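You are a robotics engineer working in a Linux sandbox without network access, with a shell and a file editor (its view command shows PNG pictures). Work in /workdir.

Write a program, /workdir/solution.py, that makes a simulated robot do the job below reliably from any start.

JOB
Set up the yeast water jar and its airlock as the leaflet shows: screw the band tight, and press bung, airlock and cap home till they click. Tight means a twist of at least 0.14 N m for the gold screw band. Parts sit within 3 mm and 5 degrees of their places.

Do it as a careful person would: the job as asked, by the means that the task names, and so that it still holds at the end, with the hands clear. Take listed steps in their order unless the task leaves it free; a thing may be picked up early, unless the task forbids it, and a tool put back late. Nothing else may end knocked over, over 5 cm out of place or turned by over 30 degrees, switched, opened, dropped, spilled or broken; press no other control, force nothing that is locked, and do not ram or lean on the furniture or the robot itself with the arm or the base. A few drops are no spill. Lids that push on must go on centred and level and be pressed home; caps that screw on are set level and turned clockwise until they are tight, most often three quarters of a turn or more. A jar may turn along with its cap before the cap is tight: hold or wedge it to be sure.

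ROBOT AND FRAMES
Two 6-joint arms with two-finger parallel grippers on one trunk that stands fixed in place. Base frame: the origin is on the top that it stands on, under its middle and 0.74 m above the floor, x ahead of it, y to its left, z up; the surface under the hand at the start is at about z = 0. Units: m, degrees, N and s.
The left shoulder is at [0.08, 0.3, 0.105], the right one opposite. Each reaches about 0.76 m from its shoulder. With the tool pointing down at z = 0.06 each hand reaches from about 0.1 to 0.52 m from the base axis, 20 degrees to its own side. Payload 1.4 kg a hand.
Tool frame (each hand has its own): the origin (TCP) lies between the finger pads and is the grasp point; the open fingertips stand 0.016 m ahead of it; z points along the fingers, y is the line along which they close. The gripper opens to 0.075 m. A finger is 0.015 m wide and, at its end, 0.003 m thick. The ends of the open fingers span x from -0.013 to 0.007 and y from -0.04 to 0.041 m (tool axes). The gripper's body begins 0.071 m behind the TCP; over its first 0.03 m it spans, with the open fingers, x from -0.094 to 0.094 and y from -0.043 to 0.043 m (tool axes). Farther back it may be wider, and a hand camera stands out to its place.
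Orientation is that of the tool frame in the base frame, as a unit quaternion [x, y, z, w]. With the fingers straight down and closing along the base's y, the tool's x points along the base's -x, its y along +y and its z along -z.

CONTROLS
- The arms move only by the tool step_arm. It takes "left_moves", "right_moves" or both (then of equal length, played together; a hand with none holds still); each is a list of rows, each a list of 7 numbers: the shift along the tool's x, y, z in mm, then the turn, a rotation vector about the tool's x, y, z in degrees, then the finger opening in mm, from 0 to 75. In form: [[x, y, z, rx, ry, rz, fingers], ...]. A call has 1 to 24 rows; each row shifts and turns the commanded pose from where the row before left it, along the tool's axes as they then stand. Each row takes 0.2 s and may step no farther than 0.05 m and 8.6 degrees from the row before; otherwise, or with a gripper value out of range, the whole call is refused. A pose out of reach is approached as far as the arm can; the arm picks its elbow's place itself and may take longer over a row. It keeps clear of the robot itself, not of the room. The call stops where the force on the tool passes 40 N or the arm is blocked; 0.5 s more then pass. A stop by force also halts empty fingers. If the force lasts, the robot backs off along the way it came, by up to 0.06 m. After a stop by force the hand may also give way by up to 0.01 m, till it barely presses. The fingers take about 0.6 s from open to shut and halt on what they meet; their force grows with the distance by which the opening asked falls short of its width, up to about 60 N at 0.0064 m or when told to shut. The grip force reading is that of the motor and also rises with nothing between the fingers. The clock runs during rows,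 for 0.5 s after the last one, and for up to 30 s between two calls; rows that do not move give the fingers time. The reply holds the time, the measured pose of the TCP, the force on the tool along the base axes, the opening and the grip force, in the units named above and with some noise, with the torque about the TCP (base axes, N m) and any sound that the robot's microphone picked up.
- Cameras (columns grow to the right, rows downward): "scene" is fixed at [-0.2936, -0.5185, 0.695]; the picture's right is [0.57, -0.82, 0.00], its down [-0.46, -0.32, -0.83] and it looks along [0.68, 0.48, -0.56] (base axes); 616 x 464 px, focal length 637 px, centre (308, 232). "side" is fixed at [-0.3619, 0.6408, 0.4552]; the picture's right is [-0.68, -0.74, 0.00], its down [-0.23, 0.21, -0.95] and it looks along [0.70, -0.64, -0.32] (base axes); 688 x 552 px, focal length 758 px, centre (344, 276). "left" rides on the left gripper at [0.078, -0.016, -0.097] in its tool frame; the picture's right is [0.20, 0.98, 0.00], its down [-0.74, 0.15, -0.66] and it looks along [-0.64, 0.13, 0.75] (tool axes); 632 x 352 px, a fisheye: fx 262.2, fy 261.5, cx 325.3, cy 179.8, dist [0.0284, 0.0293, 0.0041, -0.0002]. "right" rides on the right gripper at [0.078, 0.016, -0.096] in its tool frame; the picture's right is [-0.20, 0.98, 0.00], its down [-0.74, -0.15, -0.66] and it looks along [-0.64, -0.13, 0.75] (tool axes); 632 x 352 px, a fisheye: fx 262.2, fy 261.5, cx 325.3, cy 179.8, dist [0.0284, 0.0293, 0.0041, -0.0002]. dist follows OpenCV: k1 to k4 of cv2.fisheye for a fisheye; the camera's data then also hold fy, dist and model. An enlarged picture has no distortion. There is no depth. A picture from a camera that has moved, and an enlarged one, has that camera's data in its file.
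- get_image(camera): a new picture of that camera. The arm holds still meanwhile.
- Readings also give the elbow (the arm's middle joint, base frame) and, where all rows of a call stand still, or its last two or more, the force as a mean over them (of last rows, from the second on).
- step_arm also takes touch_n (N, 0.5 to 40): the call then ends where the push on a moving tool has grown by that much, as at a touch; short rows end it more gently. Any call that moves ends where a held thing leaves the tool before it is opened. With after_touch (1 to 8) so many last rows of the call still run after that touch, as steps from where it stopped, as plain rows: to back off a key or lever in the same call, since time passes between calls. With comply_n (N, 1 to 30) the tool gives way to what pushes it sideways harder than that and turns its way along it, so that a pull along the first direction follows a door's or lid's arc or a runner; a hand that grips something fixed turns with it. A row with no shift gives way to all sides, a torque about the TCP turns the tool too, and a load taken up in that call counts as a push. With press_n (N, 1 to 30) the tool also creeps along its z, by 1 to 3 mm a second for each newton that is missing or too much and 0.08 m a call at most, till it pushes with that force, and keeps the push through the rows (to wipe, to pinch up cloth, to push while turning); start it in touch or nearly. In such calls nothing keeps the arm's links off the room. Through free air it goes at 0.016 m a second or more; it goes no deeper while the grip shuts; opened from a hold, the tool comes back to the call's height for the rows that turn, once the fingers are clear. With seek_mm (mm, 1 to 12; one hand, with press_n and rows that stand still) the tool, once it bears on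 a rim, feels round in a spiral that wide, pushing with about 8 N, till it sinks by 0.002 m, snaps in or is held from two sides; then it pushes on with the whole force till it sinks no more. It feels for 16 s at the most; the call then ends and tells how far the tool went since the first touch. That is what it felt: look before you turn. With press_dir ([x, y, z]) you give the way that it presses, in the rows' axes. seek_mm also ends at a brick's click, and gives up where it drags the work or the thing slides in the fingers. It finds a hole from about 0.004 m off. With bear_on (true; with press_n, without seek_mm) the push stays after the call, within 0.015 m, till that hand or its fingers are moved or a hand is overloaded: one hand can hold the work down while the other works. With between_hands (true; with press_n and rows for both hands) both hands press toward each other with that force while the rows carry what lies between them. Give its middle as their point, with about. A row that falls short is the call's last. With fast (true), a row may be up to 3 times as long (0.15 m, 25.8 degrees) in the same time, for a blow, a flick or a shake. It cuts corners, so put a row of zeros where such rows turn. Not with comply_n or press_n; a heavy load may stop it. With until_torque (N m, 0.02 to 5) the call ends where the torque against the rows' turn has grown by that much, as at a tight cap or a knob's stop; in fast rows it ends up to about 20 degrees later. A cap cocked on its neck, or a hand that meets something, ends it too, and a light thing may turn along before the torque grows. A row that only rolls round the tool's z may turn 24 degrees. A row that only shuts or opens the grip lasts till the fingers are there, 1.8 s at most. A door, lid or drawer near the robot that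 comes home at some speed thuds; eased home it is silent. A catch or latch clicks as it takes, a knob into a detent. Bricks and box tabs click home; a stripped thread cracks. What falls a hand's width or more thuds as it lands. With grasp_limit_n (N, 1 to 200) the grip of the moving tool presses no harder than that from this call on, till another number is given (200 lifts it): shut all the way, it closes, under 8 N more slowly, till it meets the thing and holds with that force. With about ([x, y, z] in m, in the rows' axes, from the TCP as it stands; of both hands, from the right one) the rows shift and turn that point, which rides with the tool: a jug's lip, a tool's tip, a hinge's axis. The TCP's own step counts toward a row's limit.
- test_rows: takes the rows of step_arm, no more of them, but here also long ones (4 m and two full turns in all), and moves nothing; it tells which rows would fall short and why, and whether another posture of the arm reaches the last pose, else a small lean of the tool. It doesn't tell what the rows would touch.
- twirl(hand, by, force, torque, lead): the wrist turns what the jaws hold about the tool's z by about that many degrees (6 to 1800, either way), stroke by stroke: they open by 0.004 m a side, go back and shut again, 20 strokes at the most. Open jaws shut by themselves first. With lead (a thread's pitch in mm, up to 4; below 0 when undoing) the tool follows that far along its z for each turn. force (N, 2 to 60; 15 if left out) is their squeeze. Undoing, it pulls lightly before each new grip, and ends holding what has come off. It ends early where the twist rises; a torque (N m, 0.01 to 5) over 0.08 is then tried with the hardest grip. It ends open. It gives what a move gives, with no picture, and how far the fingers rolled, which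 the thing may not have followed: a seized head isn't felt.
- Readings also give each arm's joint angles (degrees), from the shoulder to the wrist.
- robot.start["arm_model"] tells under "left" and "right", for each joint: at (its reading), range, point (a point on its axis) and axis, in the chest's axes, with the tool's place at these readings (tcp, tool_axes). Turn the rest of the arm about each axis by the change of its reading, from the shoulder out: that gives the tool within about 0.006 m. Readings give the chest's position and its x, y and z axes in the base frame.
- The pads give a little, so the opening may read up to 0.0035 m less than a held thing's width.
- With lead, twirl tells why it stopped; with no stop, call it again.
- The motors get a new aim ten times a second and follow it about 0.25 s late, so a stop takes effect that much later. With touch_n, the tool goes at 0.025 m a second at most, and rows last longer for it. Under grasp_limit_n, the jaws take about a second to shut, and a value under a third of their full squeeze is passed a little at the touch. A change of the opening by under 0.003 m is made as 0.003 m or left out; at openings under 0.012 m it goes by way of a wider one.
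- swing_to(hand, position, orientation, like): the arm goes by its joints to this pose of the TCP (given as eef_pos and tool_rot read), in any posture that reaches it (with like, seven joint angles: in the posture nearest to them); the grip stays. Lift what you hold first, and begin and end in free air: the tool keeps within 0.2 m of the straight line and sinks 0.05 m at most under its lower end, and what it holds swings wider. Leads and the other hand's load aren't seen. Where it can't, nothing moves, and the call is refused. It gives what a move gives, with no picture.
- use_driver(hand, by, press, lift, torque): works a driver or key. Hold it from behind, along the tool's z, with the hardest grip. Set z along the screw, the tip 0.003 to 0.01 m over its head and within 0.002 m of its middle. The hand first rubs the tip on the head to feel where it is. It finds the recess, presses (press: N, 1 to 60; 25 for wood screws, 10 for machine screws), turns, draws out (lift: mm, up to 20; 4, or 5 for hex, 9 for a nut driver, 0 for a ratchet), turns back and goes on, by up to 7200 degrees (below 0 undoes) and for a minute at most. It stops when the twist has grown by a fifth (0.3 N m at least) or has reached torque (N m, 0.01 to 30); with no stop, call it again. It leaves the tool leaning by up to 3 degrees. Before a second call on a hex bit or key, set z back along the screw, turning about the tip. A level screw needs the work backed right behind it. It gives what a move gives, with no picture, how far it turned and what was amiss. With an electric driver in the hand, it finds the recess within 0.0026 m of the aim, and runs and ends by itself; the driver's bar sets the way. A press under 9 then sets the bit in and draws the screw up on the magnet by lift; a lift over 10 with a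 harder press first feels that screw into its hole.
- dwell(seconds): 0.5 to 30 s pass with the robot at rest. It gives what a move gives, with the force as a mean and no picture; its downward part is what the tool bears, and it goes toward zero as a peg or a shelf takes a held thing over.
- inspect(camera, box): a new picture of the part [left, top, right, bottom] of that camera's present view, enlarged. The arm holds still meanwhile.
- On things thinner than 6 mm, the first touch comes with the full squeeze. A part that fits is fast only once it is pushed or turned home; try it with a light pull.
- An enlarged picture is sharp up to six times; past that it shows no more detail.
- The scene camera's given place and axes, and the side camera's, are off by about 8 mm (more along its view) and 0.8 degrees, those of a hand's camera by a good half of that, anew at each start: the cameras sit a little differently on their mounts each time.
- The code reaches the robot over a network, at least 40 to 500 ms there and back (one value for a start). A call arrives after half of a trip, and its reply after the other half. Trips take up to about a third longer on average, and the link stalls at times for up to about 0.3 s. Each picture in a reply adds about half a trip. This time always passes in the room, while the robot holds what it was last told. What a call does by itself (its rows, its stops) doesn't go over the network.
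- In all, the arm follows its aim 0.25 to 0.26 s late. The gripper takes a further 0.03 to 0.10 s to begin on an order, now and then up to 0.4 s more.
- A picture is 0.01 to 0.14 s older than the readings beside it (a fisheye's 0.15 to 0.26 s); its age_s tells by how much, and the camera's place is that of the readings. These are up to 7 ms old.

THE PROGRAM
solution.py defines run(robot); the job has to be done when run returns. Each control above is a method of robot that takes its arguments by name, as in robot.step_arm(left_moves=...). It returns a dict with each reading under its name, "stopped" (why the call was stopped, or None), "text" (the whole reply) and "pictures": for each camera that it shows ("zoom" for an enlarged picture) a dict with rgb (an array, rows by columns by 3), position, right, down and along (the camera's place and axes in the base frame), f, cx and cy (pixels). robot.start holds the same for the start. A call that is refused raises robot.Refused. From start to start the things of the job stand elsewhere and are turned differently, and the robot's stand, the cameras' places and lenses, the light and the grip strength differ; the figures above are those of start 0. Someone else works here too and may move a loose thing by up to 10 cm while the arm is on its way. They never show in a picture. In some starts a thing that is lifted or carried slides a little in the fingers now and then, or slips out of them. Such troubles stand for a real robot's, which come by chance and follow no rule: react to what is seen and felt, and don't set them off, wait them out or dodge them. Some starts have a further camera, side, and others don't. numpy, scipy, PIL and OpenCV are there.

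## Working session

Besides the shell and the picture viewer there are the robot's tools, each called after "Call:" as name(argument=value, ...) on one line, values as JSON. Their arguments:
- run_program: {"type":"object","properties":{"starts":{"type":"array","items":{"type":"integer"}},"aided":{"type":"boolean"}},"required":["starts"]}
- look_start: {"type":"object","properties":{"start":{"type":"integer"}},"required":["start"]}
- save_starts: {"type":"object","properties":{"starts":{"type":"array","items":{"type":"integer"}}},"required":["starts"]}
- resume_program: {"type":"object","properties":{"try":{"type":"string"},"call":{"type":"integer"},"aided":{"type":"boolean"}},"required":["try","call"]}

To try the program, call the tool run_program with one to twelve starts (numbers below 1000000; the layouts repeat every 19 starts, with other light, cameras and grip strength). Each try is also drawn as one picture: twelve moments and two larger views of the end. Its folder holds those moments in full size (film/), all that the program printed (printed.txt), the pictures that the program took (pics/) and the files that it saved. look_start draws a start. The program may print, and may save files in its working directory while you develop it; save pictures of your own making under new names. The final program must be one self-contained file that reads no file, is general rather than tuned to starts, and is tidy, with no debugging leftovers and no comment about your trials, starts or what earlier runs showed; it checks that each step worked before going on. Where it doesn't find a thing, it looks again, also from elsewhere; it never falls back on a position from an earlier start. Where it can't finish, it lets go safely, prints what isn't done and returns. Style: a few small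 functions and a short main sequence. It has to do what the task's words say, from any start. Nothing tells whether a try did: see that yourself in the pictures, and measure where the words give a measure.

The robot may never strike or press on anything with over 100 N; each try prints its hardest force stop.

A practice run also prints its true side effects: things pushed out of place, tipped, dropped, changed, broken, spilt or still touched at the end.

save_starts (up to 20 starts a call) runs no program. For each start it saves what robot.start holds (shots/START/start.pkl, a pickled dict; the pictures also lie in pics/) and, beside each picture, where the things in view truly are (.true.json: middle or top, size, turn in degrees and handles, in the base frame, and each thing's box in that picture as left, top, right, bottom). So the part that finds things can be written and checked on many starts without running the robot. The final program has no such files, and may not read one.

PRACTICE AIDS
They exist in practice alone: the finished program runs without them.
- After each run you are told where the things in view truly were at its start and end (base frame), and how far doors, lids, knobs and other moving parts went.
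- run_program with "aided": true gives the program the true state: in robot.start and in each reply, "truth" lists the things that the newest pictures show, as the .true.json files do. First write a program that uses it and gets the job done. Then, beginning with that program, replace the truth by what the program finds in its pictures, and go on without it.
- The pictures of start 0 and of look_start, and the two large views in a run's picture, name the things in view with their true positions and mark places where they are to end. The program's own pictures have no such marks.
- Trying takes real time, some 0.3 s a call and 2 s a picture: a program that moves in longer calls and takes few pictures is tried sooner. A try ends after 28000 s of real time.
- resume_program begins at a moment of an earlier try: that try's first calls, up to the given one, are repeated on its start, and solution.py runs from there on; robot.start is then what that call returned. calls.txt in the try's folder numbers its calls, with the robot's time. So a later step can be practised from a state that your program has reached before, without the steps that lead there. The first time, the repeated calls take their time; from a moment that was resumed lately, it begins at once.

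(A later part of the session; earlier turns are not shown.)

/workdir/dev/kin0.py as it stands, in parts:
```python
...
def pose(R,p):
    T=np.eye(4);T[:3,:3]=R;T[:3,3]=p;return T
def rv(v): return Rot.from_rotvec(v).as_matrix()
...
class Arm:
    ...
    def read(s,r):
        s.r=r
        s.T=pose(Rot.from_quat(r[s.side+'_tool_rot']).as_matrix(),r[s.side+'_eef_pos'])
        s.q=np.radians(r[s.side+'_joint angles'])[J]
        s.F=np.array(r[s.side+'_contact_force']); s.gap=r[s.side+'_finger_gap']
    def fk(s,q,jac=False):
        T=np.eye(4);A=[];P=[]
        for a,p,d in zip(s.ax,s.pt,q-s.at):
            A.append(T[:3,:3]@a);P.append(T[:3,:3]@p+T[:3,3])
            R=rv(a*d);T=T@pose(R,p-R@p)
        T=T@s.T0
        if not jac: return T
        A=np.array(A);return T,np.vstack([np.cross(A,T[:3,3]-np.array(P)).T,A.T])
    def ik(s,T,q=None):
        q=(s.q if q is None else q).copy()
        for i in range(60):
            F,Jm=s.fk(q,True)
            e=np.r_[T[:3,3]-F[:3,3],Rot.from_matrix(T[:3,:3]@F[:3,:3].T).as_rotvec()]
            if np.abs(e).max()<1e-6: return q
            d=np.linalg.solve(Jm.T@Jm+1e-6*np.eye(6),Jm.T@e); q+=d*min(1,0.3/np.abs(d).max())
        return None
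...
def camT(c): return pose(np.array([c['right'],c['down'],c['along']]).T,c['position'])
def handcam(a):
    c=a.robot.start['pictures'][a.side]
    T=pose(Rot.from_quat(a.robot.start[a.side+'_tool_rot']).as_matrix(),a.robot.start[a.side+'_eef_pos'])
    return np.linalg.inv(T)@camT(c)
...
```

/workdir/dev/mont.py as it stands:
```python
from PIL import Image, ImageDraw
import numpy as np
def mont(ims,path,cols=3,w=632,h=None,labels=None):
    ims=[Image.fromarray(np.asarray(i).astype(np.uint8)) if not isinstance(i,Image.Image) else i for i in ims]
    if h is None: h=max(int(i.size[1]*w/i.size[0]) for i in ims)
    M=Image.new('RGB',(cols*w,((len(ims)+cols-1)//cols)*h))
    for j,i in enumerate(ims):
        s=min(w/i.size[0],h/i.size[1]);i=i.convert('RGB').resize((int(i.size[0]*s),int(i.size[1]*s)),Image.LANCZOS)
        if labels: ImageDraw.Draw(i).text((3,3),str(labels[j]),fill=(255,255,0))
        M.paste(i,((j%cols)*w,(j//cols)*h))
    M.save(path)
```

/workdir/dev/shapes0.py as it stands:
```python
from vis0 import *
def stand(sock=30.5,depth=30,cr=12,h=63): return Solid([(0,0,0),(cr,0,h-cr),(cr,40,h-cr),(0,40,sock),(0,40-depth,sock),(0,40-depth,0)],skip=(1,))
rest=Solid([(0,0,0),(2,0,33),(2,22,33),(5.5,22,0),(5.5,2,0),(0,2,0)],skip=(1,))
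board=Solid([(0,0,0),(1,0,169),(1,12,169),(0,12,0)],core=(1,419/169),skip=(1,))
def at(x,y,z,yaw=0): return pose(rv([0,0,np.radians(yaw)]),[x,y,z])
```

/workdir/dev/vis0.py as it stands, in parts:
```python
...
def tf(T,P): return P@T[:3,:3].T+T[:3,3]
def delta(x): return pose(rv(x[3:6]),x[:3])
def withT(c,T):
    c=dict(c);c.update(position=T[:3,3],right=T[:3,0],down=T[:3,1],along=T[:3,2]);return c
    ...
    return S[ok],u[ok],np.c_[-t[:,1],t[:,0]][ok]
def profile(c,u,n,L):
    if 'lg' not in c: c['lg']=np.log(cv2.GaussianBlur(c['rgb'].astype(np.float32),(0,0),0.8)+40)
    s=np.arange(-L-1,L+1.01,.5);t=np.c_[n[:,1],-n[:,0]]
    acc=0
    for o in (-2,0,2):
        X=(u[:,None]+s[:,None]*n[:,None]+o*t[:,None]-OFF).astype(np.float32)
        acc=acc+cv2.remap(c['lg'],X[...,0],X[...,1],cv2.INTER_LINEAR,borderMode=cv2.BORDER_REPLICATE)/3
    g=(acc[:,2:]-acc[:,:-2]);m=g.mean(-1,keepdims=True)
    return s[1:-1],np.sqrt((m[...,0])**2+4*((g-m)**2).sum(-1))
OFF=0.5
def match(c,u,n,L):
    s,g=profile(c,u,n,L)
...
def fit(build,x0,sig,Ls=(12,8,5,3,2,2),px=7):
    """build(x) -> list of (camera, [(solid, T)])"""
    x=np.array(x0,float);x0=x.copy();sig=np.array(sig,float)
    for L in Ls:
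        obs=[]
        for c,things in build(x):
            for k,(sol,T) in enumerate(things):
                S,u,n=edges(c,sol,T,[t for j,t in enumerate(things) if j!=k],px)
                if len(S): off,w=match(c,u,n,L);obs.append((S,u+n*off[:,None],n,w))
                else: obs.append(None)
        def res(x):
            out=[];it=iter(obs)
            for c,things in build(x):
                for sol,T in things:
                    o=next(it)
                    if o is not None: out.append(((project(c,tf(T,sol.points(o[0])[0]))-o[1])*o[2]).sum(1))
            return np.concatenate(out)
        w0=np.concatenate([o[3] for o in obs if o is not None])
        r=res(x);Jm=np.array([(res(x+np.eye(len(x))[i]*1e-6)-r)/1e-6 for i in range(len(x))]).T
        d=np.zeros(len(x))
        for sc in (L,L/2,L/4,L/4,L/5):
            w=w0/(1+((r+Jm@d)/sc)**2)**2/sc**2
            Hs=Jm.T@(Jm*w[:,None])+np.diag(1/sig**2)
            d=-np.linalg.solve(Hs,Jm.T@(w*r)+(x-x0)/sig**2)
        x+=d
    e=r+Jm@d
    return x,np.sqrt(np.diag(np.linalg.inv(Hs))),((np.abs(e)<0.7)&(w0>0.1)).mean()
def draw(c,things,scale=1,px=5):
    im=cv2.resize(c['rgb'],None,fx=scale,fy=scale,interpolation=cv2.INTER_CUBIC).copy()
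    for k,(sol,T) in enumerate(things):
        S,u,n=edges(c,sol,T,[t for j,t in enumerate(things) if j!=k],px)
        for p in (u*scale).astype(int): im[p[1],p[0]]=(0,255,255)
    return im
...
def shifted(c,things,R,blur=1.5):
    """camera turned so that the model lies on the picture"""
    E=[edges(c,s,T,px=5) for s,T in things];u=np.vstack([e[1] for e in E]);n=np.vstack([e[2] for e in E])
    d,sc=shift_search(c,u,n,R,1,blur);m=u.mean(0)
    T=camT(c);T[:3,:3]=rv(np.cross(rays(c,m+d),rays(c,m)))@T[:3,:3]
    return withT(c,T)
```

View /workdir/pics/w.png

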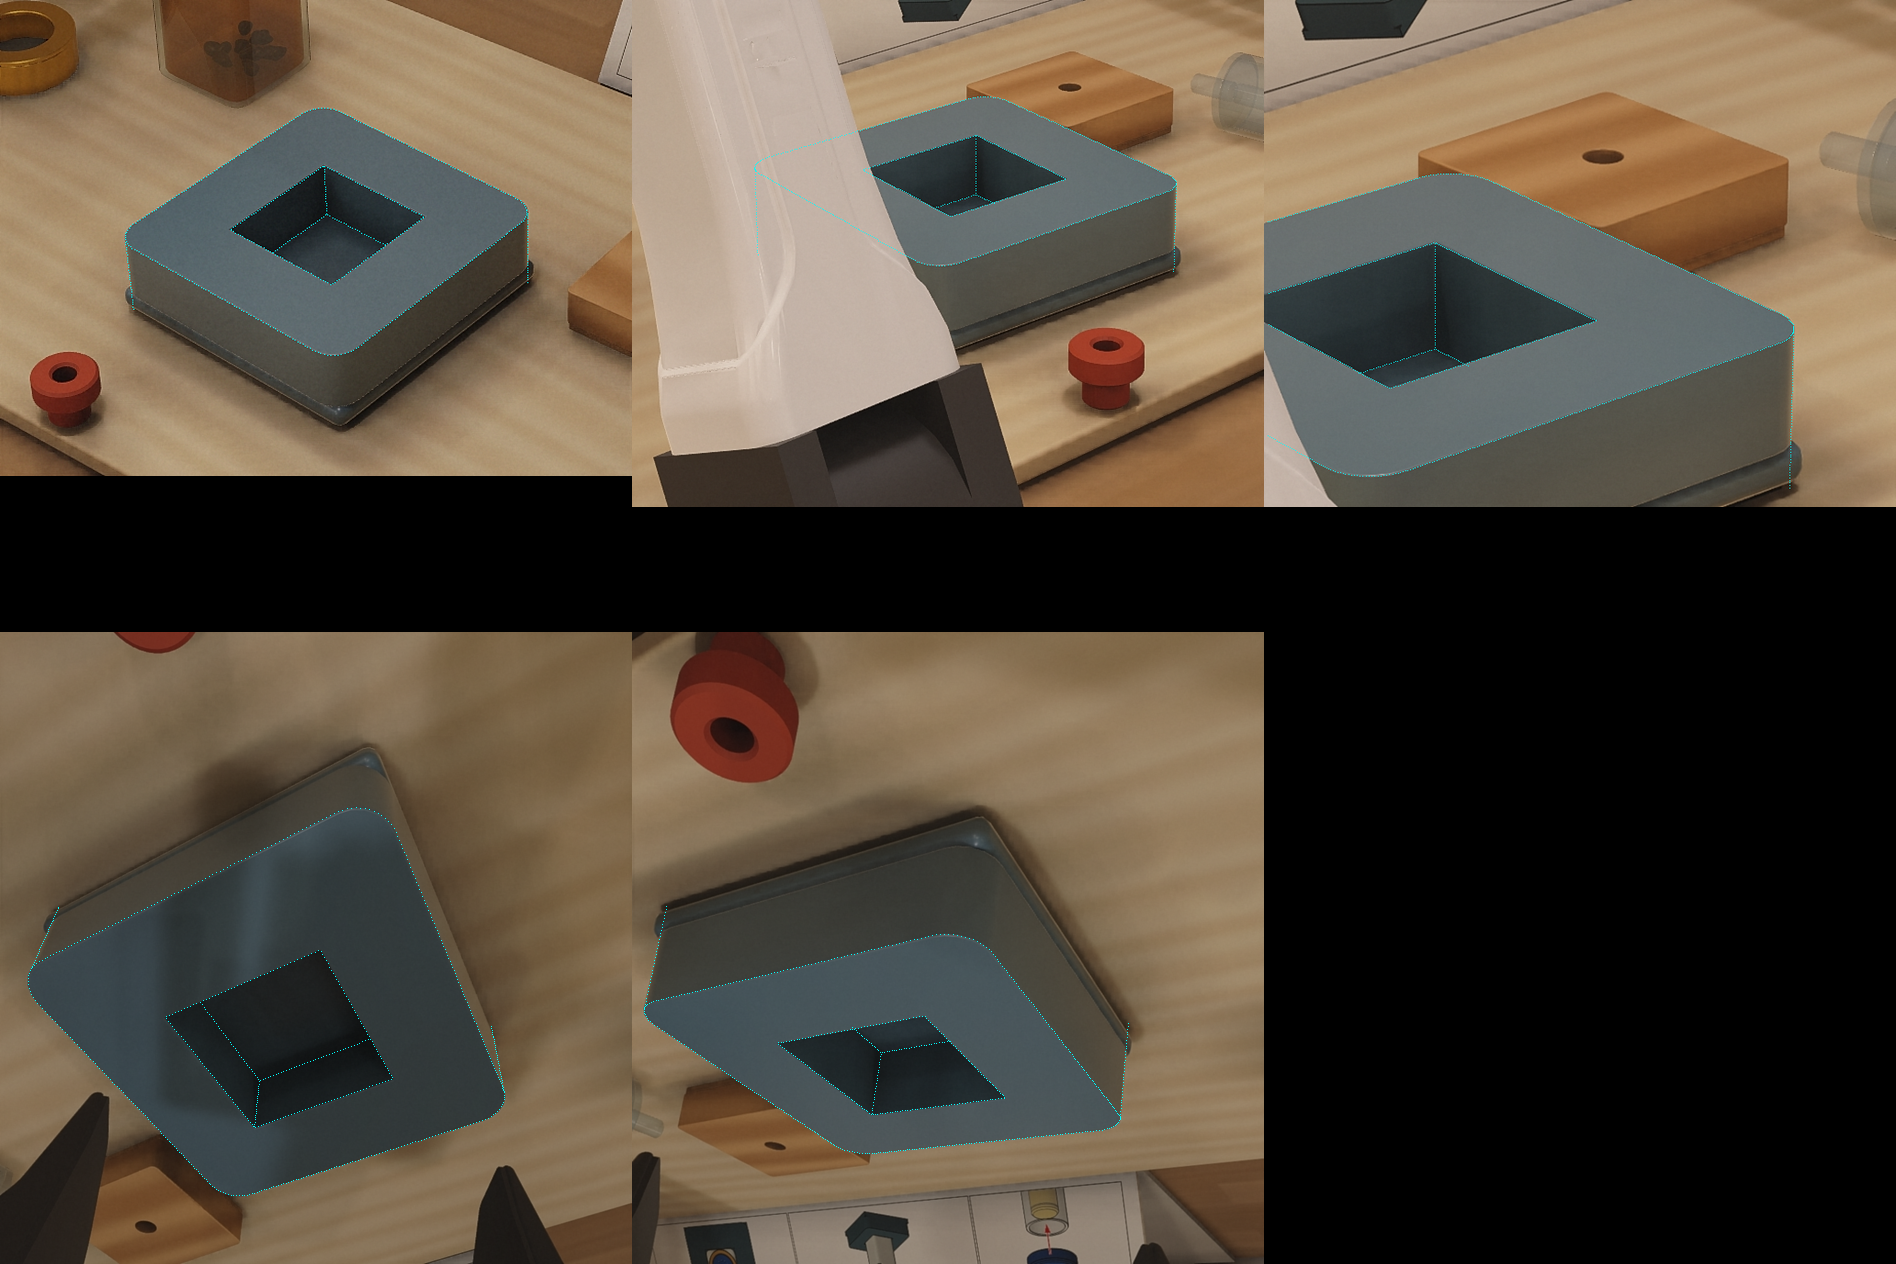

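```bash
cd /workdir; cat > dev/c3.py <<'E'
import sys;sys.path.insert(0,'/workdir/dev')
from shapes0 import *
from mont import *
import pickle
s=sys.argv[1]
st,o=pickle.load(open(f'/workdir/runs/006_start{s}/views.pkl','rb'))
W=[(stand(29.73,27.5,12.5,65),at(.3,.02,.012)),(rest,at(.36,-.145,.012)),(board,at(.32,.02,0))]
out=[];ims=[]
for side,q,q0,r,c,tr in o:
    c1=shifted(c,W[:1],40,1.2);C=camT(c1)
    x,sd,ql=fit(lambda x:[(withT(c,C@delta(x)),W[:1])],np.zeros(6),[.01]*3+[.05]*3,Ls=(8,6,4,3,2),px=4)
    C=C@delta(x)
    x,sd,ql2=fit(lambda x:[(withT(c,C@delta(x)),W)],np.zeros(6),[.01]*3+[.05]*3,Ls=(4,3,2,2),px=4)
    C=C@delta(x);D=np.linalg.inv(camT(c))@C
    print(side,np.round(D[:3,3]*1e3,1),np.round(Rot.from_matrix(D[:3,:3]).as_rotvec(degrees=True),2),'refine',np.round(np.linalg.norm(x[:3])*1e3,1),np.round(np.linalg.norm(x[3:])*57,2),round(ql,2),round(ql2,2))
    out.append((side,q,q0,r,camT(c),C,ql,ql2));ims.append(draw(withT(c,C),W,1,3))
pickle.dump((st,out),open(f'/workdir/dev/cal{s}.pkl','wb'))
mont(ims[::6],'/workdir/pics/w.png',cols=3)
E
export OMP_NUM_THREADS=1; (python3 dev/c3.py 22 > /tmp/22.txt; ) & python3 dev/c3.py 41 > /tmp/41.txt; wait; python3 dev/c3.py 3
```

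```text
left [ 0.1 -2.  -3.7] [ 1.91  0.39 -1.57] refine 1.9 0.36 0.88 0.88
left [-7.8 -6.4  1.1] [-1.13  0.   -2.23] refine 1.2 0.21 0.86 0.87
left [-3.  -3.6 -1.4] [ 0.22 -0.59 -2.34] refine 1.7 0.07 0.89 0.91
left [-3.3 -3.7 -1.4] [ 0.2  -0.27 -2.68] refine 1.2 0.12 0.9 0.93
left [-0.2 -4.3 -2.2] [ 0.69 -0.21 -2.76] refine 1.2 0.31 0.84 0.77
left [-2.5 -4.  -2.4] [ 1.43 -0.04 -2.18] refine 2.2 0.19 0.89 0.87
left [-1.1 -8.8 -1.5] [ 0.55 -0.78 -2.27] refine 0.3 0.12 0.85 0.72
left [-3.  -8.7 -1.4] [ 0.44 -1.19 -2.04] refine 0.7 0.31 0.83 0.72
left [ 2.5 -0.  -0.1] [ 2.05  0.54 -1.03] refine 1.5 0.23 0.88 0.83
left [-0.1 -1.  -0.5] [ 1.61  0.06 -2.09] refine 2.2 0.24 0.82 0.79
left [-2.7 -2.  -3.6] [-0.22 -0.39 -2.59] refine 1.0 0.19 0.81 0.81
left [-1.4 -2.4 -3.6] [-0.42 -0.2  -2.64] refine 0.8 0.18 0.85 0.84
left [-1.8 -6.8 -0.8] [ 0.85 -0.97 -1.77] refine 1.1 0.27 0.84 0.84
left [3.9 0.8 1.8] [ 1.57  1.08 -0.04] refine 3.5 0.51 0.89 0.78
left [-4.1 -6.9 -1.3] [-0.55 -0.36 -2.65] refine 0.5 0.2 0.86 0.79
left [-2.9 -8.3 -1.6] [-0.57 -0.35 -2.84] refine 0.5 0.19 0.89 0.8
left [ 2.2  2.6 -0.7] [ 1.84  0.54 -1.39] refine 0.8 0.39 0.91 0.81
left [ 0.8 -0.   0.1] [ 1.58  0.52 -2.08] refine 1.5 0.3 0.87 0.81
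left [-8.7 -9.2  4.2] [-1.7   0.56 -2.5 ] refine 0.3 0.15 0.91 0.75
left [-8.3 -7.8  5.1] [-1.48  0.07 -2.25] refine 0.3 0.14 0.9 0.76
left [-6.4 -3.4 -0.4] [-1.61  0.44 -1.4 ] refine 0.8 0.22 0.9 0.83
left [ 3.4 -4.2  0.5] [ 2.03  0.53 -0.75] refine 1.1 0.28 0.85 0.88
left [-6.4 -5.9  0.9] [-0.87 -0.15 -2.4 ] refine 4.8 0.54 0.84 0.8
left [-6.8 -6.5  0.8] [-1.02  0.04 -2.58] refine 6.6 0.87 0.83 0.78
left [-0.8 -2.6 -1.7] [ 1.1  -0.49 -2.35] refine 1.2 0.04 0.89 0.89
left [-6.6 -3.7 -0.7] [-1.38 -0.02 -1.69] refine 1.4 0.24 0.89 0.79
left [ 1.5 -0.6 -3.4] [ 1.48  0.37 -1.57] refine 0.7 0.2 0.88 0.88
left [ 0.5 -1.2 -3.9] [ 1.65  0.33 -1.47] refine 0.9 0.23 0.86 0.87
left [-0.8 -0.6 -2.2] [ 0.83 -0.39 -2.34] refine 3.3 0.83 0.85 0.82
left [-1.4  0.2 -3.4] [ 0.84 -0.39 -2.26] refine 2.4 0.45 0.8 0.81
left [-2.7 -1.3 -3.4] [ 0.16  0.04 -2.95] refine 1.6 0.34 0.89 0.89
left [-3.2 -1.7 -3. ] [ 0.37 -0.21 -2.68] refine 1.3 0.29 0.88 0.89
left [ 1.6 -3.2 -1.4] [ 2.16  0.52 -1.03] refine 1.3 0.28 0.83 0.86
left [-5.  -6.9 -1. ] [ 0.12 -0.7  -2.57] refine 2.3 0.57 0.9 0.81
right [ 4.1 -0.1 -9.2] [0.84 0.07 1.07] refine 1.5 0.19 0.85 0.79
right [-0.4 -0.2 -4. ] [ 0.19 -0.83 -0.9 ] refine 1.1 0.21 0.89 0.9
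right [ 2.6  2.3 -8.2] [ 1.68  0.18 -0.21] refine 2.5 0.49 0.84 0.78
right [ 1.3  1.6 -8.2] [ 1.95  0.03 -0.22] refine 2.5 0.44 0.82 0.75
right [ 0.7  1.1 -8.6] [ 1.89 -0.64 -0.31] refine 2.8 0.53 0.86 0.74
right [ 2.8  1.1 -9. ] [1.7  0.33 0.87] refine 1.0 0.14 0.91 0.87
right [ 2.4 -0.1 -7.1] [ 0.46 -0.12  0.24] refine 2.3 0.33 0.82 0.81
right [ 3.5 -0.6 -6.9] [ 0.21 -0.47  0.57] refine 3.0 0.43 0.84 0.8
right [-0.3  0.1 -7.8] [ 1.44 -1.   -0.55] refine 1.9 0.27 0.87 0.87
right [ -1.2  -0.9 -10.1] [ 1.24 -0.05 -0.45] refine 3.1 0.41 0.81 0.74
right [ 3.5  2.4 -9.6] [ 1.51 -0.73  0.44] refine 1.8 0.18 0.8 0.82
right [ 2.3  2.3 -9.8] [ 1.46 -0.78  0.54] refine 2.6 0.35 0.85 0.83
right [ 1.6  1.  -9.4] [ 1.8  -0.06  0.76] refine 0.7 0.2 0.89 0.9
right [ 4.2  1.1 -2.7] [-0.73 -0.87 -0.03] refine 2.4 0.53 0.87 0.79
right [  3.9   2.4 -10.1] [ 1.8  -0.48  0.77] refine 2.1 0.11 0.79 0.74
right [  3.2   2.2 -10.5] [ 1.61 -0.64  0.74] refine 1.9 0.21 0.79 0.74
right [ 1.7  2.  -9.3] [ 1.84 -0.72  0.25] refine 2.0 0.47 0.87 0.73
right [ 2.7  2.2 -7.7] [ 1.23 -0.43 -0.38] refine 3.5 0.47 0.74 0.8
right [ 3.6  1.9 -8.9] [ 1.51 -0.23  0.6 ] refine 1.6 0.16 0.82 0.85
right [ 2.6  1.4 -9.2] [ 1.48 -0.37  0.67] refine 2.0 0.17 0.87 0.79
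right [ 4.   2.6 -8.5] [ 1.23 -0.6   0.43] refine 1.8 0.25 0.81 0.81
right [ 2.5  1.4 -9.5] [ 1.84 -0.12  0.89] refine 0.9 0.24 0.9 0.88
right [ 1.7 -0.2 -2.5] [-0.17 -1.46 -0.6 ] refine 1.9 0.33 0.81 0.82
right [ 1.6 -1.5 -3.8] [-0.24 -1.34 -0.78] refine 2.0 0.24 0.87 0.79
right [-17.8  -9.8  -3.2] [0.4  2.44 1.72] refine 5.0 1.37 0.54 0.45
right [ 2.7  2.5 -9.6] [ 1.65 -0.55  0.19] refine 1.8 0.08 0.79 0.75
right [ 0.3 -0.7 -7.9] [ 1.49 -0.42 -0.76] refine 1.9 0.28 0.79 0.79
right [ 0.9 -0.2 -7.6] [ 1.37 -0.55 -0.8 ] refine 1.8 0.25 0.82 0.8
right [ 1.   0.4 -7.1] [ 1.15 -0.69 -0.48] refine 2.0 0.07 0.81 0.83
right [-0.3 -0.3 -8.9] [ 1.63 -0.75 -0.21] refine 1.9 0.26 0.84 0.81
right [  2.7  -0.9 -10.4] [2.   0.08 1.18] refine 1.9 0.54 0.92 0.85
right [ 2.3 -0.3 -8.3] [1.86 0.61 1.03] refine 1.7 0.48 0.88 0.78
right [ 1.4  1.5 -6.5] [ 0.8  -0.97 -0.58] refine 2.0 0.46 0.84 0.8
right [ 0.6 -1.3 -4.1] [ 0.09 -0.87 -0.99] refine 1.4 0.37 0.88 0.91
```

```bash
cd /workdir; python3 - <<'E'
import re
s=open('dev/vis0.py').read()
a=s.index('def profile(');b=s.index('OFF=0.5')
s=s[:a]+'''GAM=1.0
def profile(c,u,n,L):
    if c.get('gam')!=GAM: c['lg']=cv2.GaussianBlur((c['rgb'].astype(np.float32)/255)**GAM,(0,0),0.8);c['gam']=GAM
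    s=np.arange(-L-1,L+1.01,.5);t=np.c_[n[:,1],-n[:,0]]
    acc=0
    for o in (-2,0,2):
        X=(u[:,None]+s[:,None]*n[:,None]+o*t[:,None]-OFF).astype(np.float32)
        acc=acc+cv2.remap(c['lg'],X[...,0],X[...,1],cv2.INTER_LINEAR,borderMode=cv2.BORDER_REPLICATE)/3
    g=(acc[:,2:]-acc[:,:-2])/(acc.mean(1,keepdims=True)**(1/GAM)+0.16)**GAM/GAM;m=g.mean(-1,keepdims=True)
    return s[1:-1],np.sqrt((m[...,0])**2+4*((g-m)**2).sum(-1))
'''+s[b:]
s=s.replace("return x,np.sqrt(np.diag(np.linalg.inv(Hs))),((np.abs(e)<0.7)&(w0>0.1)).mean()","return x,np.sqrt(np.diag(np.linalg.inv(Hs))),((np.abs(e)<0.7)&(w0>0.1)).mean()")
open('dev/vis0.py','w').write(s)
E
cat > dev/c4.py <<'E'
import sys;sys.path.insert(0,'/workdir/dev')
from shapes0 import *
import vis0,pickle
s=sys.argv[1]
st,o=pickle.load(open(f'/workdir/runs/006_start{s}/views.pkl','rb'));_,cal=pickle.load(open(f'/workdir/dev/cal{s}.pkl','rb'))
W=[(stand(29.73,27.5,12.5,65),at(.3,.02,.012)),(rest,at(.36,-.145,.012)),(board,at(.32,.02,0))]
for gam in (0.5,1,1.5,2.2):
    vis0.GAM=gam;R=[]
    for k in range(0,68,5):
        c=dict(o[k][4]);C=cal[k][5]
        x,sd,ql=fit(lambda x:[(withT(c,C@delta(x)),W[:1])],np.zeros(6),[.01]*3+[.05]*3,Ls=(3,2,2),px=4)
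        y,sd,ql2=fit(lambda x:[(withT(c,C@delta(x)),W)],np.zeros(6),[.01]*3+[.05]*3,Ls=(3,2,2),px=4)
        R.append([(x-y)[2]*1e3,np.linalg.norm((x-y)[:3])*1e3,np.linalg.norm((x-y)[3:])*57,ql,ql2])
    print(s,gam,np.round(np.median(R,0),3))
E
export OMP_NUM_THREADS=1; python3 dev/c4.py 22 & python3 dev/c4.py 3; wait
```

```text
22 0.5 [-0.543  1.069  0.208  0.894  0.833]
22 1 [-0.046  0.669  0.166  0.913  0.852]
22 1.5 [0.361 0.907 0.175 0.923 0.85 ]
22 2.2 [0.806 1.472 0.298 0.911 0.829]
3 0.5 [-0.348  1.079  0.211  0.919  0.845]
3 1 [0.017 0.752 0.153 0.92  0.848]
3 1.5 [0.228 0.744 0.146 0.921 0.841]
3 2.2 [0.677 1.276 0.245 0.902 0.836]
```

```bash
cd /workdir; export OMP_NUM_THREADS=1; (python3 dev/c3.py 22 > /tmp/22.txt; ) & python3 dev/c3.py 41 > /tmp/41.txt; wait; python3 dev/c3.py 3 >/tmp/3.txt
cat > dev/c5.py <<'E'
import sys;sys.path.insert(0,'/workdir/dev')
from vis0 import *
from kin0 import *
np.set_printoptions(linewidth=200,suppress=True,precision=2)
def log(D): return np.r_[D[:3,3],Rot.from_matrix(D[:3,:3]).as_rotvec()]
def grav(a,q):
    """gravity torques for nominal masses"""
    T=np.eye(4);A=[];P=[];Ts=[]
    for ax,p,d in zip(a.ax,a.pt,q-a.at):
        A.append(T[:3,:3]@ax);P.append(T[:3,:3]@p+T[:3,3]);R=rv(ax*d);T=T@pose(R,p-R@p);Ts.append(T)
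    Tt=T@a.T0
    M=[(1,1.2,(P[1]+P[2])/2),(2,1.0,(P[2]+P[3])/2),(3,0.4,(P[3]+P[4])/2),(4,0.35,P[5]),(5,0.7,tf(Tt,np.array([-0.03,0,-0.09])))]
    return np.array([sum(m*np.cross(c-P[j],[0,0,-9.81])@A[j] for k,m,c in M if k>=j) for j in range(6)])
def load(s,side):
    st,cal=pickle.load(open(f'/workdir/dev/cal{s}.pkl','rb'))
    class Rb: start=st
    a=Arm(Rb,side);X=handcam(a);D=[]
    for sd,q,q0,r,Cr,C,ql,ql2 in cal:
        if sd!=side or ql<0.75 or ql2<0.7: continue
        qm=a.ik(Cr@np.linalg.inv(X),q)
        D.append(dict(qc=q,q=qm,qr=np.radians(r[side+'_joint angles'])[J],dir=np.sign(q-q0),g=grav(a,qm),C=C,F=r[side+'_contact_force']))
    return a,X,D
if __name__=='__main__':
  for s in (3,22,41):
    for side in ('left','right'):
        a,X,D=load(s,side)
        print('==',s,side,len(D),'fk-vs-reading',np.degrees(np.std([d['q']-d['qr'] for d in D],0)))
        print(' lag*dir',np.degrees(np.mean([(d['qc']-d['q'])*d['dir'] for d in D],0)),np.degrees(np.std([(d['qc']-d['q'])*d['dir'] for d in D],0)),'mean',np.degrees(np.mean([(d['qc']-d['q']) for d in D],0)))
        for name,use in (('off+cam',[1,0,0,0]),('+sag',[1,1,0,0]),('+sag+backlash',[1,1,1,0]),('+sag+bl+base',[1,1,1,1])):
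            def res(x):
                o=[]
                for d in D:
                    q=d['q']+x[6:12]+use[1]*x[12:18]*d['g']+use[2]*x[18:24]*d['dir']
                    o.append(log(np.linalg.inv(d['C'])@delta(use[3]*x[24:30])@a.fk(q)@X@delta(x[:6]))*[1e3,1e3,1e3,200,200,200])
                return np.r_[np.concatenate(o),x*10]
            r=least_squares(res,np.zeros(30),loss='soft_l1');e=r.fun[:-30].reshape(-1,6);x=r.x
            print(' ',name,'rms mm',np.sqrt((e[:,:3]**2).mean(0)),'deg',np.sqrt((e[:,3:]**2).mean(0))/200*57.3)
        print('   cam',x[:3]*1e3,np.degrees(x[3:6]),'off',np.degrees(x[6:12]),'\n   sag',np.degrees(x[12:18]),'bl',np.degrees(x[18:24]),'base',x[24:27]*1e3,np.degrees(x[27:30]))
E
python3 dev/c5.py
```

```text
== 3 left 34 fk-vs-reading [0.08 0.08 0.07 0.06 0.08 0.09]
 lag*dir [0.42 0.7  0.89 0.93 0.68 0.6 ] [0.25 0.45 0.29 0.27 0.24 0.21] mean [-0.07 -0.14  0.11  0.07 -0.01  0.02]
  off+cam rms mm [1.1  1.45 0.87] deg [0.19 0.23 0.16]
  +sag rms mm [1.05 1.25 0.83] deg [0.18 0.23 0.14]
  +sag+backlash rms mm [0.95 1.26 0.85] deg [0.17 0.2  0.12]
  +sag+bl+base rms mm [0.35 0.34 0.39] deg [0.06 0.06 0.05]
   cam [-2.32 -1.82  1.07] [ 0.05  0.13 -0.7 ] off [-0.4   0.03  0.13  0.19 -2.63  0.63] 
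   sag [-0.    0.04  0.06  0.21  0.98  0.71] bl [-0.17 -0.04 -0.03 -0.04 -0.08 -0.07] base [ 5.55  4.28 -3.3 ] [ 0.16 -0.99  0.32]
== 3 right 33 fk-vs-reading [0.13 0.1  0.1  0.1  0.09 0.17]
 lag*dir [ 1.3  -0.36 -0.23 -1.03  3.21  0.71] [ 4.03 10.12 10.06  6.    7.09  4.79] mean [ 1.55 -8.3   7.95 -4.93  5.32 -3.17]
  off+cam rms mm [0.85 1.24 0.6 ] deg [0.21 0.34 0.17]
  +sag rms mm [0.84 1.23 0.71] deg [0.17 0.29 0.16]
  +sag+backlash rms mm [0.66 1.25 0.63] deg [0.18 0.26 0.16]
  +sag+bl+base rms mm [0.34 0.31 0.34] deg [0.12 0.09 0.09]
   cam [ 2.51  1.17 -7.51] [0.3  0.09 0.39] off [ 0.01  0.01 -0.27  0.95  0.19  0.26] 
   sag [0.   0.07 0.11 0.22 0.58 0.56] bl [-0.13 -0.06 -0.01 -0.02 -0.08 -0.09] base [ 6.23 -1.02 -3.23] [-0.17 -1.01  0.11]
== 22 left 34 fk-vs-reading [0.1  0.07 0.06 0.05 0.06 0.08]
 lag*dir [0.46 0.66 0.89 0.91 0.72 0.71] [0.32 0.44 0.31 0.27 0.29 0.29] mean [-0.14 -0.09  0.11 -0.01 -0.08 -0.05]
  off+cam rms mm [0.99 1.41 0.78] deg [0.2  0.25 0.16]
  +sag rms mm [0.96 1.2  0.79] deg [0.19 0.24 0.14]
  +sag+backlash rms mm [0.88 1.21 0.81] deg [0.18 0.21 0.12]
  +sag+bl+base rms mm [0.4  0.38 0.45] deg [0.07 0.08 0.06]
   cam [-1.97 -0.57  1.46] [-0.07  0.58 -0.94] off [-0.41  0.03  0.16  0.07 -2.61  1.11] 
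   sag [-0.    0.05  0.06  0.21  0.86  0.47] bl [-0.17 -0.04 -0.03 -0.04 -0.08 -0.07] base [ 5.61  3.79 -2.79] [ 0.12 -0.98  0.33]
== 22 right 33 fk-vs-reading [0.13 0.08 0.07 0.12 0.07 0.17]
 lag*dir [ 1.41  1.08  0.7  -0.19  3.07  1.06] [3.97 9.84 9.57 5.75 7.08 4.45] mean [ 1.85 -8.18  7.67 -4.67  5.41 -2.71]
  off+cam rms mm [0.82 1.2  0.55] deg [0.25 0.37 0.2 ]
  +sag rms mm [0.81 1.2  0.62] deg [0.2  0.3  0.18]
  +sag+backlash rms mm [0.66 1.19 0.45] deg [0.21 0.27 0.19]
  +sag+bl+base rms mm [0.42 0.32 0.3 ] deg [0.11 0.09 0.09]
   cam [-0.51  3.52  0.1 ] [ 0.45 -0.44  0.14] off [-0.01 -0.   -0.44  0.91  0.23  0.39] 
   sag [-0.    0.08  0.15  0.21  0.6   0.63] bl [-0.13 -0.06 -0.02 -0.02 -0.09 -0.08] base [ 5.79 -0.62 -2.81] [-0.14 -1.06  0.09]
== 41 left 34 fk-vs-reading [0.09 0.1  0.11 0.08 0.07 0.08]
 lag*dir [0.46 0.7  1.01 0.92 0.72 0.74] [0.28 0.43 0.29 0.29 0.26 0.26] mean [-0.1  -0.11  0.2  -0.1  -0.13  0.07]
  off+cam rms mm [1.07 1.42 0.91] deg [0.18 0.21 0.15]
  +sag rms mm [1.04 1.28 0.85] deg [0.18 0.2  0.14]
  +sag+backlash rms mm [0.89 1.29 0.86] deg [0.17 0.17 0.12]
  +sag+bl+base rms mm [0.3  0.4  0.36] deg [0.09 0.06 0.05]
   cam [1.59 4.56 3.2 ] [ 0.31  0.24 -0.72] off [-0.41  0.16 -0.3   0.39 -2.65  0.69] 
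   sag [-0.    0.03  0.09  0.17  0.9   1.24] bl [-0.18 -0.04 -0.03 -0.04 -0.08 -0.09] base [ 5.61  4.01 -4.4 ] [ 0.15 -0.93  0.32]
== 41 right 34 fk-vs-reading [0.08 0.06 0.07 0.1  0.09 0.12]
 lag*dir [ 1.47 -0.09  0.11 -0.77  3.63  0.84] [ 4.1  11.22 10.84  6.16  7.82  4.83] mean [ 1.05 -9.25  8.68 -5.09  6.03 -2.9 ]
  off+cam rms mm [0.83 1.23 0.58] deg [0.24 0.32 0.18]
  +sag rms mm [0.84 1.2  0.68] deg [0.2  0.28 0.17]
  +sag+backlash rms mm [0.7  1.2  0.57] deg [0.2  0.25 0.17]
  +sag+bl+base rms mm [0.4  0.36 0.4 ] deg [0.09 0.09 0.09]
   cam [-2.58  1.56  6.62] [ 0.03 -0.03  0.39] off [-0.    0.05 -0.59  0.98  0.15  0.29] 
   sag [-0.    0.07  0.18  0.14  0.82  0.48] bl [-0.12 -0.07 -0.03 -0.02 -0.1  -0.09] base [ 5.61 -0.84 -2.62] [-0.15 -1.05  0.09]
```

```bash
cd /workdir; cat > dev/c6.py <<'E'
import sys;sys.path.insert(0,'/workdir/dev')
from c5 import *
st,o=pickle.load(open(f'/workdir/runs/006_start3/views.pkl','rb'))
class Rb: start=st
for side in ('right','left'):
    a=Arm(Rb,side);L=[];Tq=[]
    for sd,q,q0,r,c,tr in o:
        if sd!=side: continue
        a.read(r);T,Jm=a.fk(a.q,True);tau=Jm.T@np.r_[r[side+'_mean force'],r[side+'_wrist_torque']]
        if side=='right' and len(L)<6: print(np.degrees(q),np.degrees(q-a.q),(a.fk(q)[:3,3]-T[:3,3])*1e3,log(np.linalg.inv(a.fk(q))@T)*[1e3,1e3,1e3,57,57,57],tau)
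        L.append(q-a.q);Tq.append(tau)
L=np.array(L);Tq=np.array(Tq)
for j in range(6):
    A=np.c_[L[:,j],np.ones(len(L))];k=np.linalg.lstsq(A,Tq[:,j],rcond=None)[0];print(j,k,np.std(Tq[:,j]-A@k),np.std(Tq[:,j]))
E
python3 dev/c6.py; head -20 runs/006_start3/calls.txt
```

```text
[   4.46  -47.1   137.29   71.01   48.03 -104.97] [-0.04  0.1   0.69 -0.59 -1.27 -1.17] [ 0.43  3.48 -1.28] [ 1.47  0.65 -3.37 -0.19  1.24  1.  ] [-0.11 -0.16 -0.55 -0.19 -0.02 -0.01]
[ 55.25   0.32  95.98  62.73 103.3   53.53] [ 0.35  0.72 -1.22 -0.77  0.9   1.03] [5.25 7.26 3.69] [ 5.94 -7.65  0.2   0.58  1.4  -0.98] [-0.13  0.42  0.95  0.57  0.03 -0.11]
[ 52.84   7.94  76.15  77.73 103.93 -33.45] [-0.16  1.04 -1.35  1.13  0.93 -0.75] [ 3.6  -1.7   1.28] [-1.23  4.   -0.01 -0.37 -1.22  0.79] [-0.07  0.26  0.85  0.58 -0.16  0.11]
[ 52.84   7.94  76.15  77.73 103.93 -33.45] [ 0.24 -1.26  1.05 -0.97 -0.87  1.05] [-4.18  1.8   1.21] [ 1.62 -3.64  2.51  0.11  1.52 -1.11] [ 0.08 -0.18 -0.73 -0.56  0.14 -0.14]
[ 64.21  12.47  80.45  82.28  94.51 -18.73] [ 0.01  0.97 -0.05  1.08 -0.69  0.67] [-3.76 -1.94 -4.73] [-2.64 -3.94 -4.22  1.3  -1.65 -0.49] [ 0.04 -0.34 -0.34 -0.06  0.1  -0.07]
[ 27.5  -16.23 115.11  36.27  69.49 -54.73] [ 0.2  -0.73  0.81 -1.03 -0.71 -0.33] [-1.61  2.76  1.52] [ 3.33 -1.18 -0.01 -0.19  1.17  0.78] [ 0.06 -0.31 -0.78 -0.47 -0.04 -0.04]
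0 [-14.01  -0.04] 0.13923492762862122 0.18064204698956163
1 [8.78 0.03] 0.23933236864773502 0.2702620294329084
2 [-37.32   0.09] 0.2315880645367966 0.6586049954566233
3 [8.46 0.  ] 0.37874402529818274 0.4046271606461038
4 [3.44 0.02] 0.09566548163558915 0.10510510422846041
5 [-3.48 -0.01] 0.06662826744003336 0.07669918496770183
1 1.1 s step_arm
2 2.8 s step_arm
3 4.0 s step_arm
4 5.7 s step_arm
5 8.3 s step_arm
6 9.6 s dwell
7 9.8 s get_image
8 13.0 s step_arm
9 14.3 s dwell
10 14.5 s get_image
11 17.8 s step_arm
12 19.1 s dwell
13 19.3 s get_image
14 20.5 s step_arm
15 21.4 s step_arm
16 22.6 s dwell
17 22.9 s get_image
18 24.7 s step_arm
19 25.9 s dwell
20 26.1 s get_image
```

```bash
cd /workdir; cat > dev/c6.py <<'E'
import sys;sys.path.insert(0,'/workdir/dev')
from c5 import *
st,o=pickle.load(open(f'/workdir/runs/006_start3/views.pkl','rb'))
class Rb: start=st
for side in ('right','left'):
    a=Arm(Rb,side);L=[];Tq=[]
    for sd,q,q0,r,c,tr in o:
        if sd!=side: continue
        a.read(r);T,Jm=a.fk(a.q,True);tau=Jm.T@np.r_[r[side+'_mean force'],r[side+'_wrist_torque']]
        if side=='right': print(np.degrees(q),np.degrees(q-a.q),log(np.linalg.inv(a.fk(q))@T)*[1e3,1e3,1e3,57,57,57],r['time_s'])
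        else: print(np.degrees(q-a.q),tau)
E
python3 dev/c6.py
```

```text
[   4.46  -47.1   137.29   71.01   48.03 -104.97] [-0.04  0.1   0.69 -0.59 -1.27 -1.17] [ 1.47  0.65 -3.37 -0.19  1.24  1.  ] 151.7
[ 55.25   0.32  95.98  62.73 103.3   53.53] [ 0.35  0.72 -1.22 -0.77  0.9   1.03] [ 5.94 -7.65  0.2   0.58  1.4  -0.98] 157.2
[ 52.84   7.94  76.15  77.73 103.93 -33.45] [-0.16  1.04 -1.35  1.13  0.93 -0.75] [-1.23  4.   -0.01 -0.37 -1.22  0.79] 161.8
[ 52.84   7.94  76.15  77.73 103.93 -33.45] [ 0.24 -1.26  1.05 -0.97 -0.87  1.05] [ 1.62 -3.64  2.51  0.11  1.52 -1.11] 165.4
[ 64.21  12.47  80.45  82.28  94.51 -18.73] [ 0.01  0.97 -0.05  1.08 -0.69  0.67] [-2.64 -3.94 -4.22  1.3  -1.65 -0.49] 168.3
[ 27.5  -16.23 115.11  36.27  69.49 -54.73] [ 0.2  -0.73  0.81 -1.03 -0.71 -0.33] [ 3.33 -1.18 -0.01 -0.19  1.17  0.78] 172.1
[-16.6  -50.3  125.69  84.19  45.13   1.46] [-1.    0.    0.89  1.49 -1.47 -0.24] [-5.66 -0.98 -1.23  1.06 -1.09 -2.08] 177.3
[-16.6  -50.3  125.69  84.19  45.13   1.46] [-0.5   0.5  -1.51  0.19  0.73 -2.14] [ 5.04  0.82  3.54 -0.86  0.94  2.37] 180.7
[ 55.43  -7.3  105.32  52.67  80.63   9.86] [ 0.13  0.2  -1.18 -0.73  0.83  0.96] [ 9.64 -1.03  1.99 -0.48  1.76 -0.55] 184.9
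[ 89.57 -67.34 152.23  47.16 122.95 -22.42] [  9.47 -14.74  12.23  -2.04  11.95  -8.32] [-31.94  -5.7   -2.06  -7.08   5.05  12.08] 188.6
[ 21.17 -15.56 116.37  51.58  61.31 -37.01] [ 0.27 -7.36  3.67 -3.82  0.61 -8.81] [ 7.16  3.21 14.35 -3.89  5.15 12.6 ] 192.5
[ 21.17 -15.56 116.37  51.58  61.31 -37.01] [ 0.27 -8.66  5.87 -5.02  2.51 -7.51] [-1.76  3.32 13.41 -5.63  4.23 11.56] 195.9
[ 41.75  14.24  81.    53.34  80.74 -55.58] [ 4.35 -9.66  9.2  -6.96  6.84 -5.98] [17.17 -2.73 27.24 -7.96  0.07 11.29] 199.3
[ 53.62  -4.58 100.76  77.6   91.66  81.5 ] [  5.32 -12.08  13.06  -8.1   10.06  -0.4 ] [-3.76 31.22 -8.22  5.3  10.61  6.1 ] 205.2
[ 29.62 -16.82 115.81  59.38  59.45 -56.94] [ 0.62 -9.42  7.41 -5.12  2.75 -8.74] [-7.4  -3.41  8.87 -6.09  1.46 12.93] 210.7
[ 29.62 -16.82 115.81  59.38  59.45 -56.94] [ 1.42 -7.92  5.11 -3.52  4.75 -6.84] [-6.19 -1.14 10.41 -6.22 -0.72 11.34] 214.1
[ 56.37   9.72  86.69  74.43  81.46 -34.13] [  5.37 -10.48  13.09  -8.97  10.36  -0.63] [-15.26 -11.34  -0.15 -10.8   -1.35   7.29] 217.2
[ 44.2  -32.59 107.82  81.17 106.49  -1.21] [  4.   -17.59  14.12  -6.13  10.89   0.99] [-41.11  17.82   4.6   -9.82   9.82   0.89] 220.9
[ 11.03 -25.75 120.73  38.66  62.01 -48.21] [ -5.67 -12.05   8.33  -5.84  -2.49  -8.71] [-4.98 15.83 34.8  -8.12  6.62  9.15] 224.7
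[ 11.03 -25.75 120.73  38.66  62.01 -48.21] [ -5.47 -13.45   6.13  -3.54  -0.89  -7.31] [ 4.02 20.91 47.19 -9.98  6.3   8.59] 228.2
[ -1.86 -14.16 123.37  48.48  47.95 -34.34] [-7.76 -7.46  3.97 -1.52 -3.15 -9.74] [-1.08 18.84 29.93 -3.74  7.66  7.37] 231.5
[ 38.96   3.42  88.28  59.35  78.06 -59.52] [  0.66 -14.48  13.98  -8.65   9.16  -4.82] [-19.13   0.17  39.39 -12.    -2.75   7.95] 235.5
[59.22 -7.74 95.5  66.01 90.14 56.48] [  5.82 -16.74  18.2   -8.79  13.54   0.58] [-23.81  38.9   12.85  -0.73  13.01   5.59] 240.3
[59.22 -7.74 95.5  66.01 90.14 56.48] [  5.02 -14.74  16.4  -10.49  11.34  -1.22] [-15.59  28.26   7.62   1.86  12.4    6.68] 243.7
[ 66.87 -19.74 126.53  27.57 110.47 -23.58] [  4.37 -13.54  15.73 -11.23  12.77  -7.08] [-25.84  13.16  21.94 -12.49   5.59   8.01] 248.3
[ 30.1  -12.66 108.7   60.56  83.1  -40.35] [ -1.8  -13.26  10.    -7.64   5.3   -5.75] [-20.94  15.79  23.04 -11.29   5.18   5.82] 251.4
[ 65.68 -21.63 122.88  50.84 114.28  -1.14] [  4.18 -13.23  15.28  -9.36  13.78  -1.54] [-30.97  20.47   0.13 -12.02   8.01   2.98] 254.4
[ 65.68 -21.63 122.88  50.84 114.28  -1.14] [  4.08 -12.13  12.88  -7.36  12.48  -2.94] [-26.65  20.31   4.54 -10.66   7.47   4.39] 257.9
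[ 26.83 -36.11 137.61  34.83  80.6    1.88] [ -4.97 -13.81  10.11  -7.97   1.    -7.72] [-0.05 29.1  14.51 -2.8  12.45  5.79] 261.5
[ 56.83 -18.76 126.89  36.8   97.49 -14.1 ] [  1.63 -11.36  11.39  -7.7   11.09  -6.4 ] [-22.71  24.91  10.57 -11.45   5.63   7.46] 264.8
[ 77.2    9.17  97.98  78.42  93.85 -75.4 ] [ 5.5  -8.63 15.78 -8.58 12.35  1.4 ] [-11.66 -25.92 -18.47  -4.26 -12.21   4.12] 269.5
[ 77.2    9.17  97.98  78.42  93.85 -75.4 ] [ 6.7  -8.63 14.08 -7.48 11.95  0.6 ] [ -4.37 -24.5  -10.84  -4.84 -11.81   6.11] 273.0
[47.63 19.02 83.4  69.99 95.06 20.82] [ 4.53 -5.68  4.9  -5.81  9.86 -3.38] [ 3.59  3.05  7.16 -6.22  9.7   7.84] 278.5
[ 67.33  21.06  67.55  73.27 112.88  51.52] [ 8.13 -9.24 16.05 -8.93 11.18 -2.48] [-30.93  -0.29  10.89  -1.84   9.57   9.21] 281.7
[-0.18  0.67  1.14 -1.46  0.54  0.35] [-0.1  -0.29 -0.43 -0.12  0.07 -0.02]
[-0.51  1.21 -1.46  1.18 -0.52 -0.63] [ 0.08  0.35  0.73  0.48 -0.09  0.14]
[-0.08 -0.24  0.77  0.69 -0.66  0.8 ] [ 0.05 -0.17 -0.52 -0.29 -0.01 -0.06]
[ 0.62 -0.04 -0.93 -1.11  0.54 -0.5 ] [-0.13  0.2   0.58  0.29  0.18 -0.03]
[ 0.6   0.36  0.86 -0.96  0.58  0.74] [-0.11 -0.24 -0.31 -0.07  0.05 -0.04]
[0.16 0.01 0.82 0.79 0.71 0.29] [-0.19 -0.18 -0.34 -0.12  0.21 -0.06]
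[ 0.72  0.64  0.4  -0.82  0.84 -0.62] [-0.12 -0.39 -0.48 -0.16  0.11 -0.04]
[-0.18 -1.26 -0.6   0.78 -0.46  0.68] [ 0.05  0.38  0.41  0.1  -0.07  0.06]
[-0.45 -0.72  0.21  0.73 -0.55  0.69] [ 0.25 -0.06 -0.3  -0.24 -0.11  0.01]
[-0.14 -0.73  0.9   0.84 -0.36 -0.34] [ 0.12 -0.11 -0.38 -0.26 -0.08  0.07]
[-0.29  0.54  1.03 -1.15 -0.74 -0.55] [ 0.07 -0.28 -0.29 -0.   -0.1   0.05]
[ 0.41 -0.76 -0.77  0.75  0.86  0.65] [-0.15  0.29  0.41  0.08  0.12 -0.08]
[ 0.58 -0.05  0.66  1.03  1.04  0.67] [-0.   -0.14 -0.49 -0.28  0.08 -0.04]
[ 0.43  0.2  -0.64  0.66 -0.77  0.62] [-0.51  0.39  0.79  0.43  0.15 -0.08]
[-0.38  1.33 -1.48  1.   -0.67 -0.76] [ 0.03  0.38  1.01  0.76 -0.05  0.14]
[ 0.32 -1.67  0.92 -1.    0.63  0.54] [ 0.04 -0.37 -0.98 -0.75  0.03 -0.15]
[ 0.51 -0.81  1.04 -1.05  0.61  0.55] [-0.34 -0.21 -0.58 -0.34  0.19 -0.02]
[ 0.3   0.58 -0.83  0.43 -0.55 -0.58] [-0.09  0.27  0.79  0.38  0.16 -0.07]
[ 0.46  1.06 -1.05  0.48  0.77 -0.51] [-0.27  0.23  0.79  0.47 -0.06  0.12]
[-0.44 -0.74  0.45 -0.72 -0.53  0.59] [ 0.12 -0.09 -0.6  -0.42  0.06 -0.11]
[-0.62 -0.17  1.43 -1.82 -0.93 -0.41] [ 0.07 -0.2  -0.5  -0.24 -0.05 -0.03]
[ 0.08  0.91 -1.03  0.72  0.94  0.54] [-0.44  0.3   0.88  0.59  0.13 -0.12]
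[-0.83 -0.19  0.7   0.89 -0.73 -0.89] [ 0.17 -0.14 -0.56 -0.39 -0.11 -0.03]
[ 0.27  0.21 -1.   -0.91  0.67  0.61] [-0.21  0.2   0.65  0.38  0.15  0.03]
[-0.61  0.54 -1.01 -1.03  0.58  0.55] [ 0.25  0.25  0.79  0.51 -0.14  0.01]
[-0.76 -0.46  0.98 -1.12 -0.99 -1.04] [ 0.19 -0.23 -0.56 -0.25 -0.14 -0.02]
[ 0.37  0.43 -0.88  0.88  0.5   0.75] [-0.04  0.45  0.96  0.5   0.04 -0.1 ]
[-0.43 -1.07  1.02 -0.92 -0.4  -0.65] [ 0.18 -0.28 -0.86 -0.53 -0.1   0.12]
[-0.73 -1.    1.27  1.2  -1.14 -0.96] [-0.04 -0.2  -0.57 -0.37  0.06 -0.  ]
[-0.8  -0.79 -0.63  1.27 -1.31  0.16] [ 0.11  0.17  0.3   0.01  0.1  -0.08]
[ 0.3   0.53 -0.57  0.45  0.67 -0.56] [0.1  0.27 0.72 0.43 0.03 0.  ]
[-0.5  -1.47  1.43 -1.05 -0.63  0.34] [-0.01 -0.21 -0.69 -0.51 -0.04 -0.03]
[-0.09 -1.61  1.26 -0.99  0.82  0.39] [ 0.13 -0.28 -0.9  -0.64 -0.04  0.06]
[-0.37  0.73 -0.54  0.46 -0.27 -0.78] [-0.04  0.43  0.97  0.59 -0.11  0.13]
```

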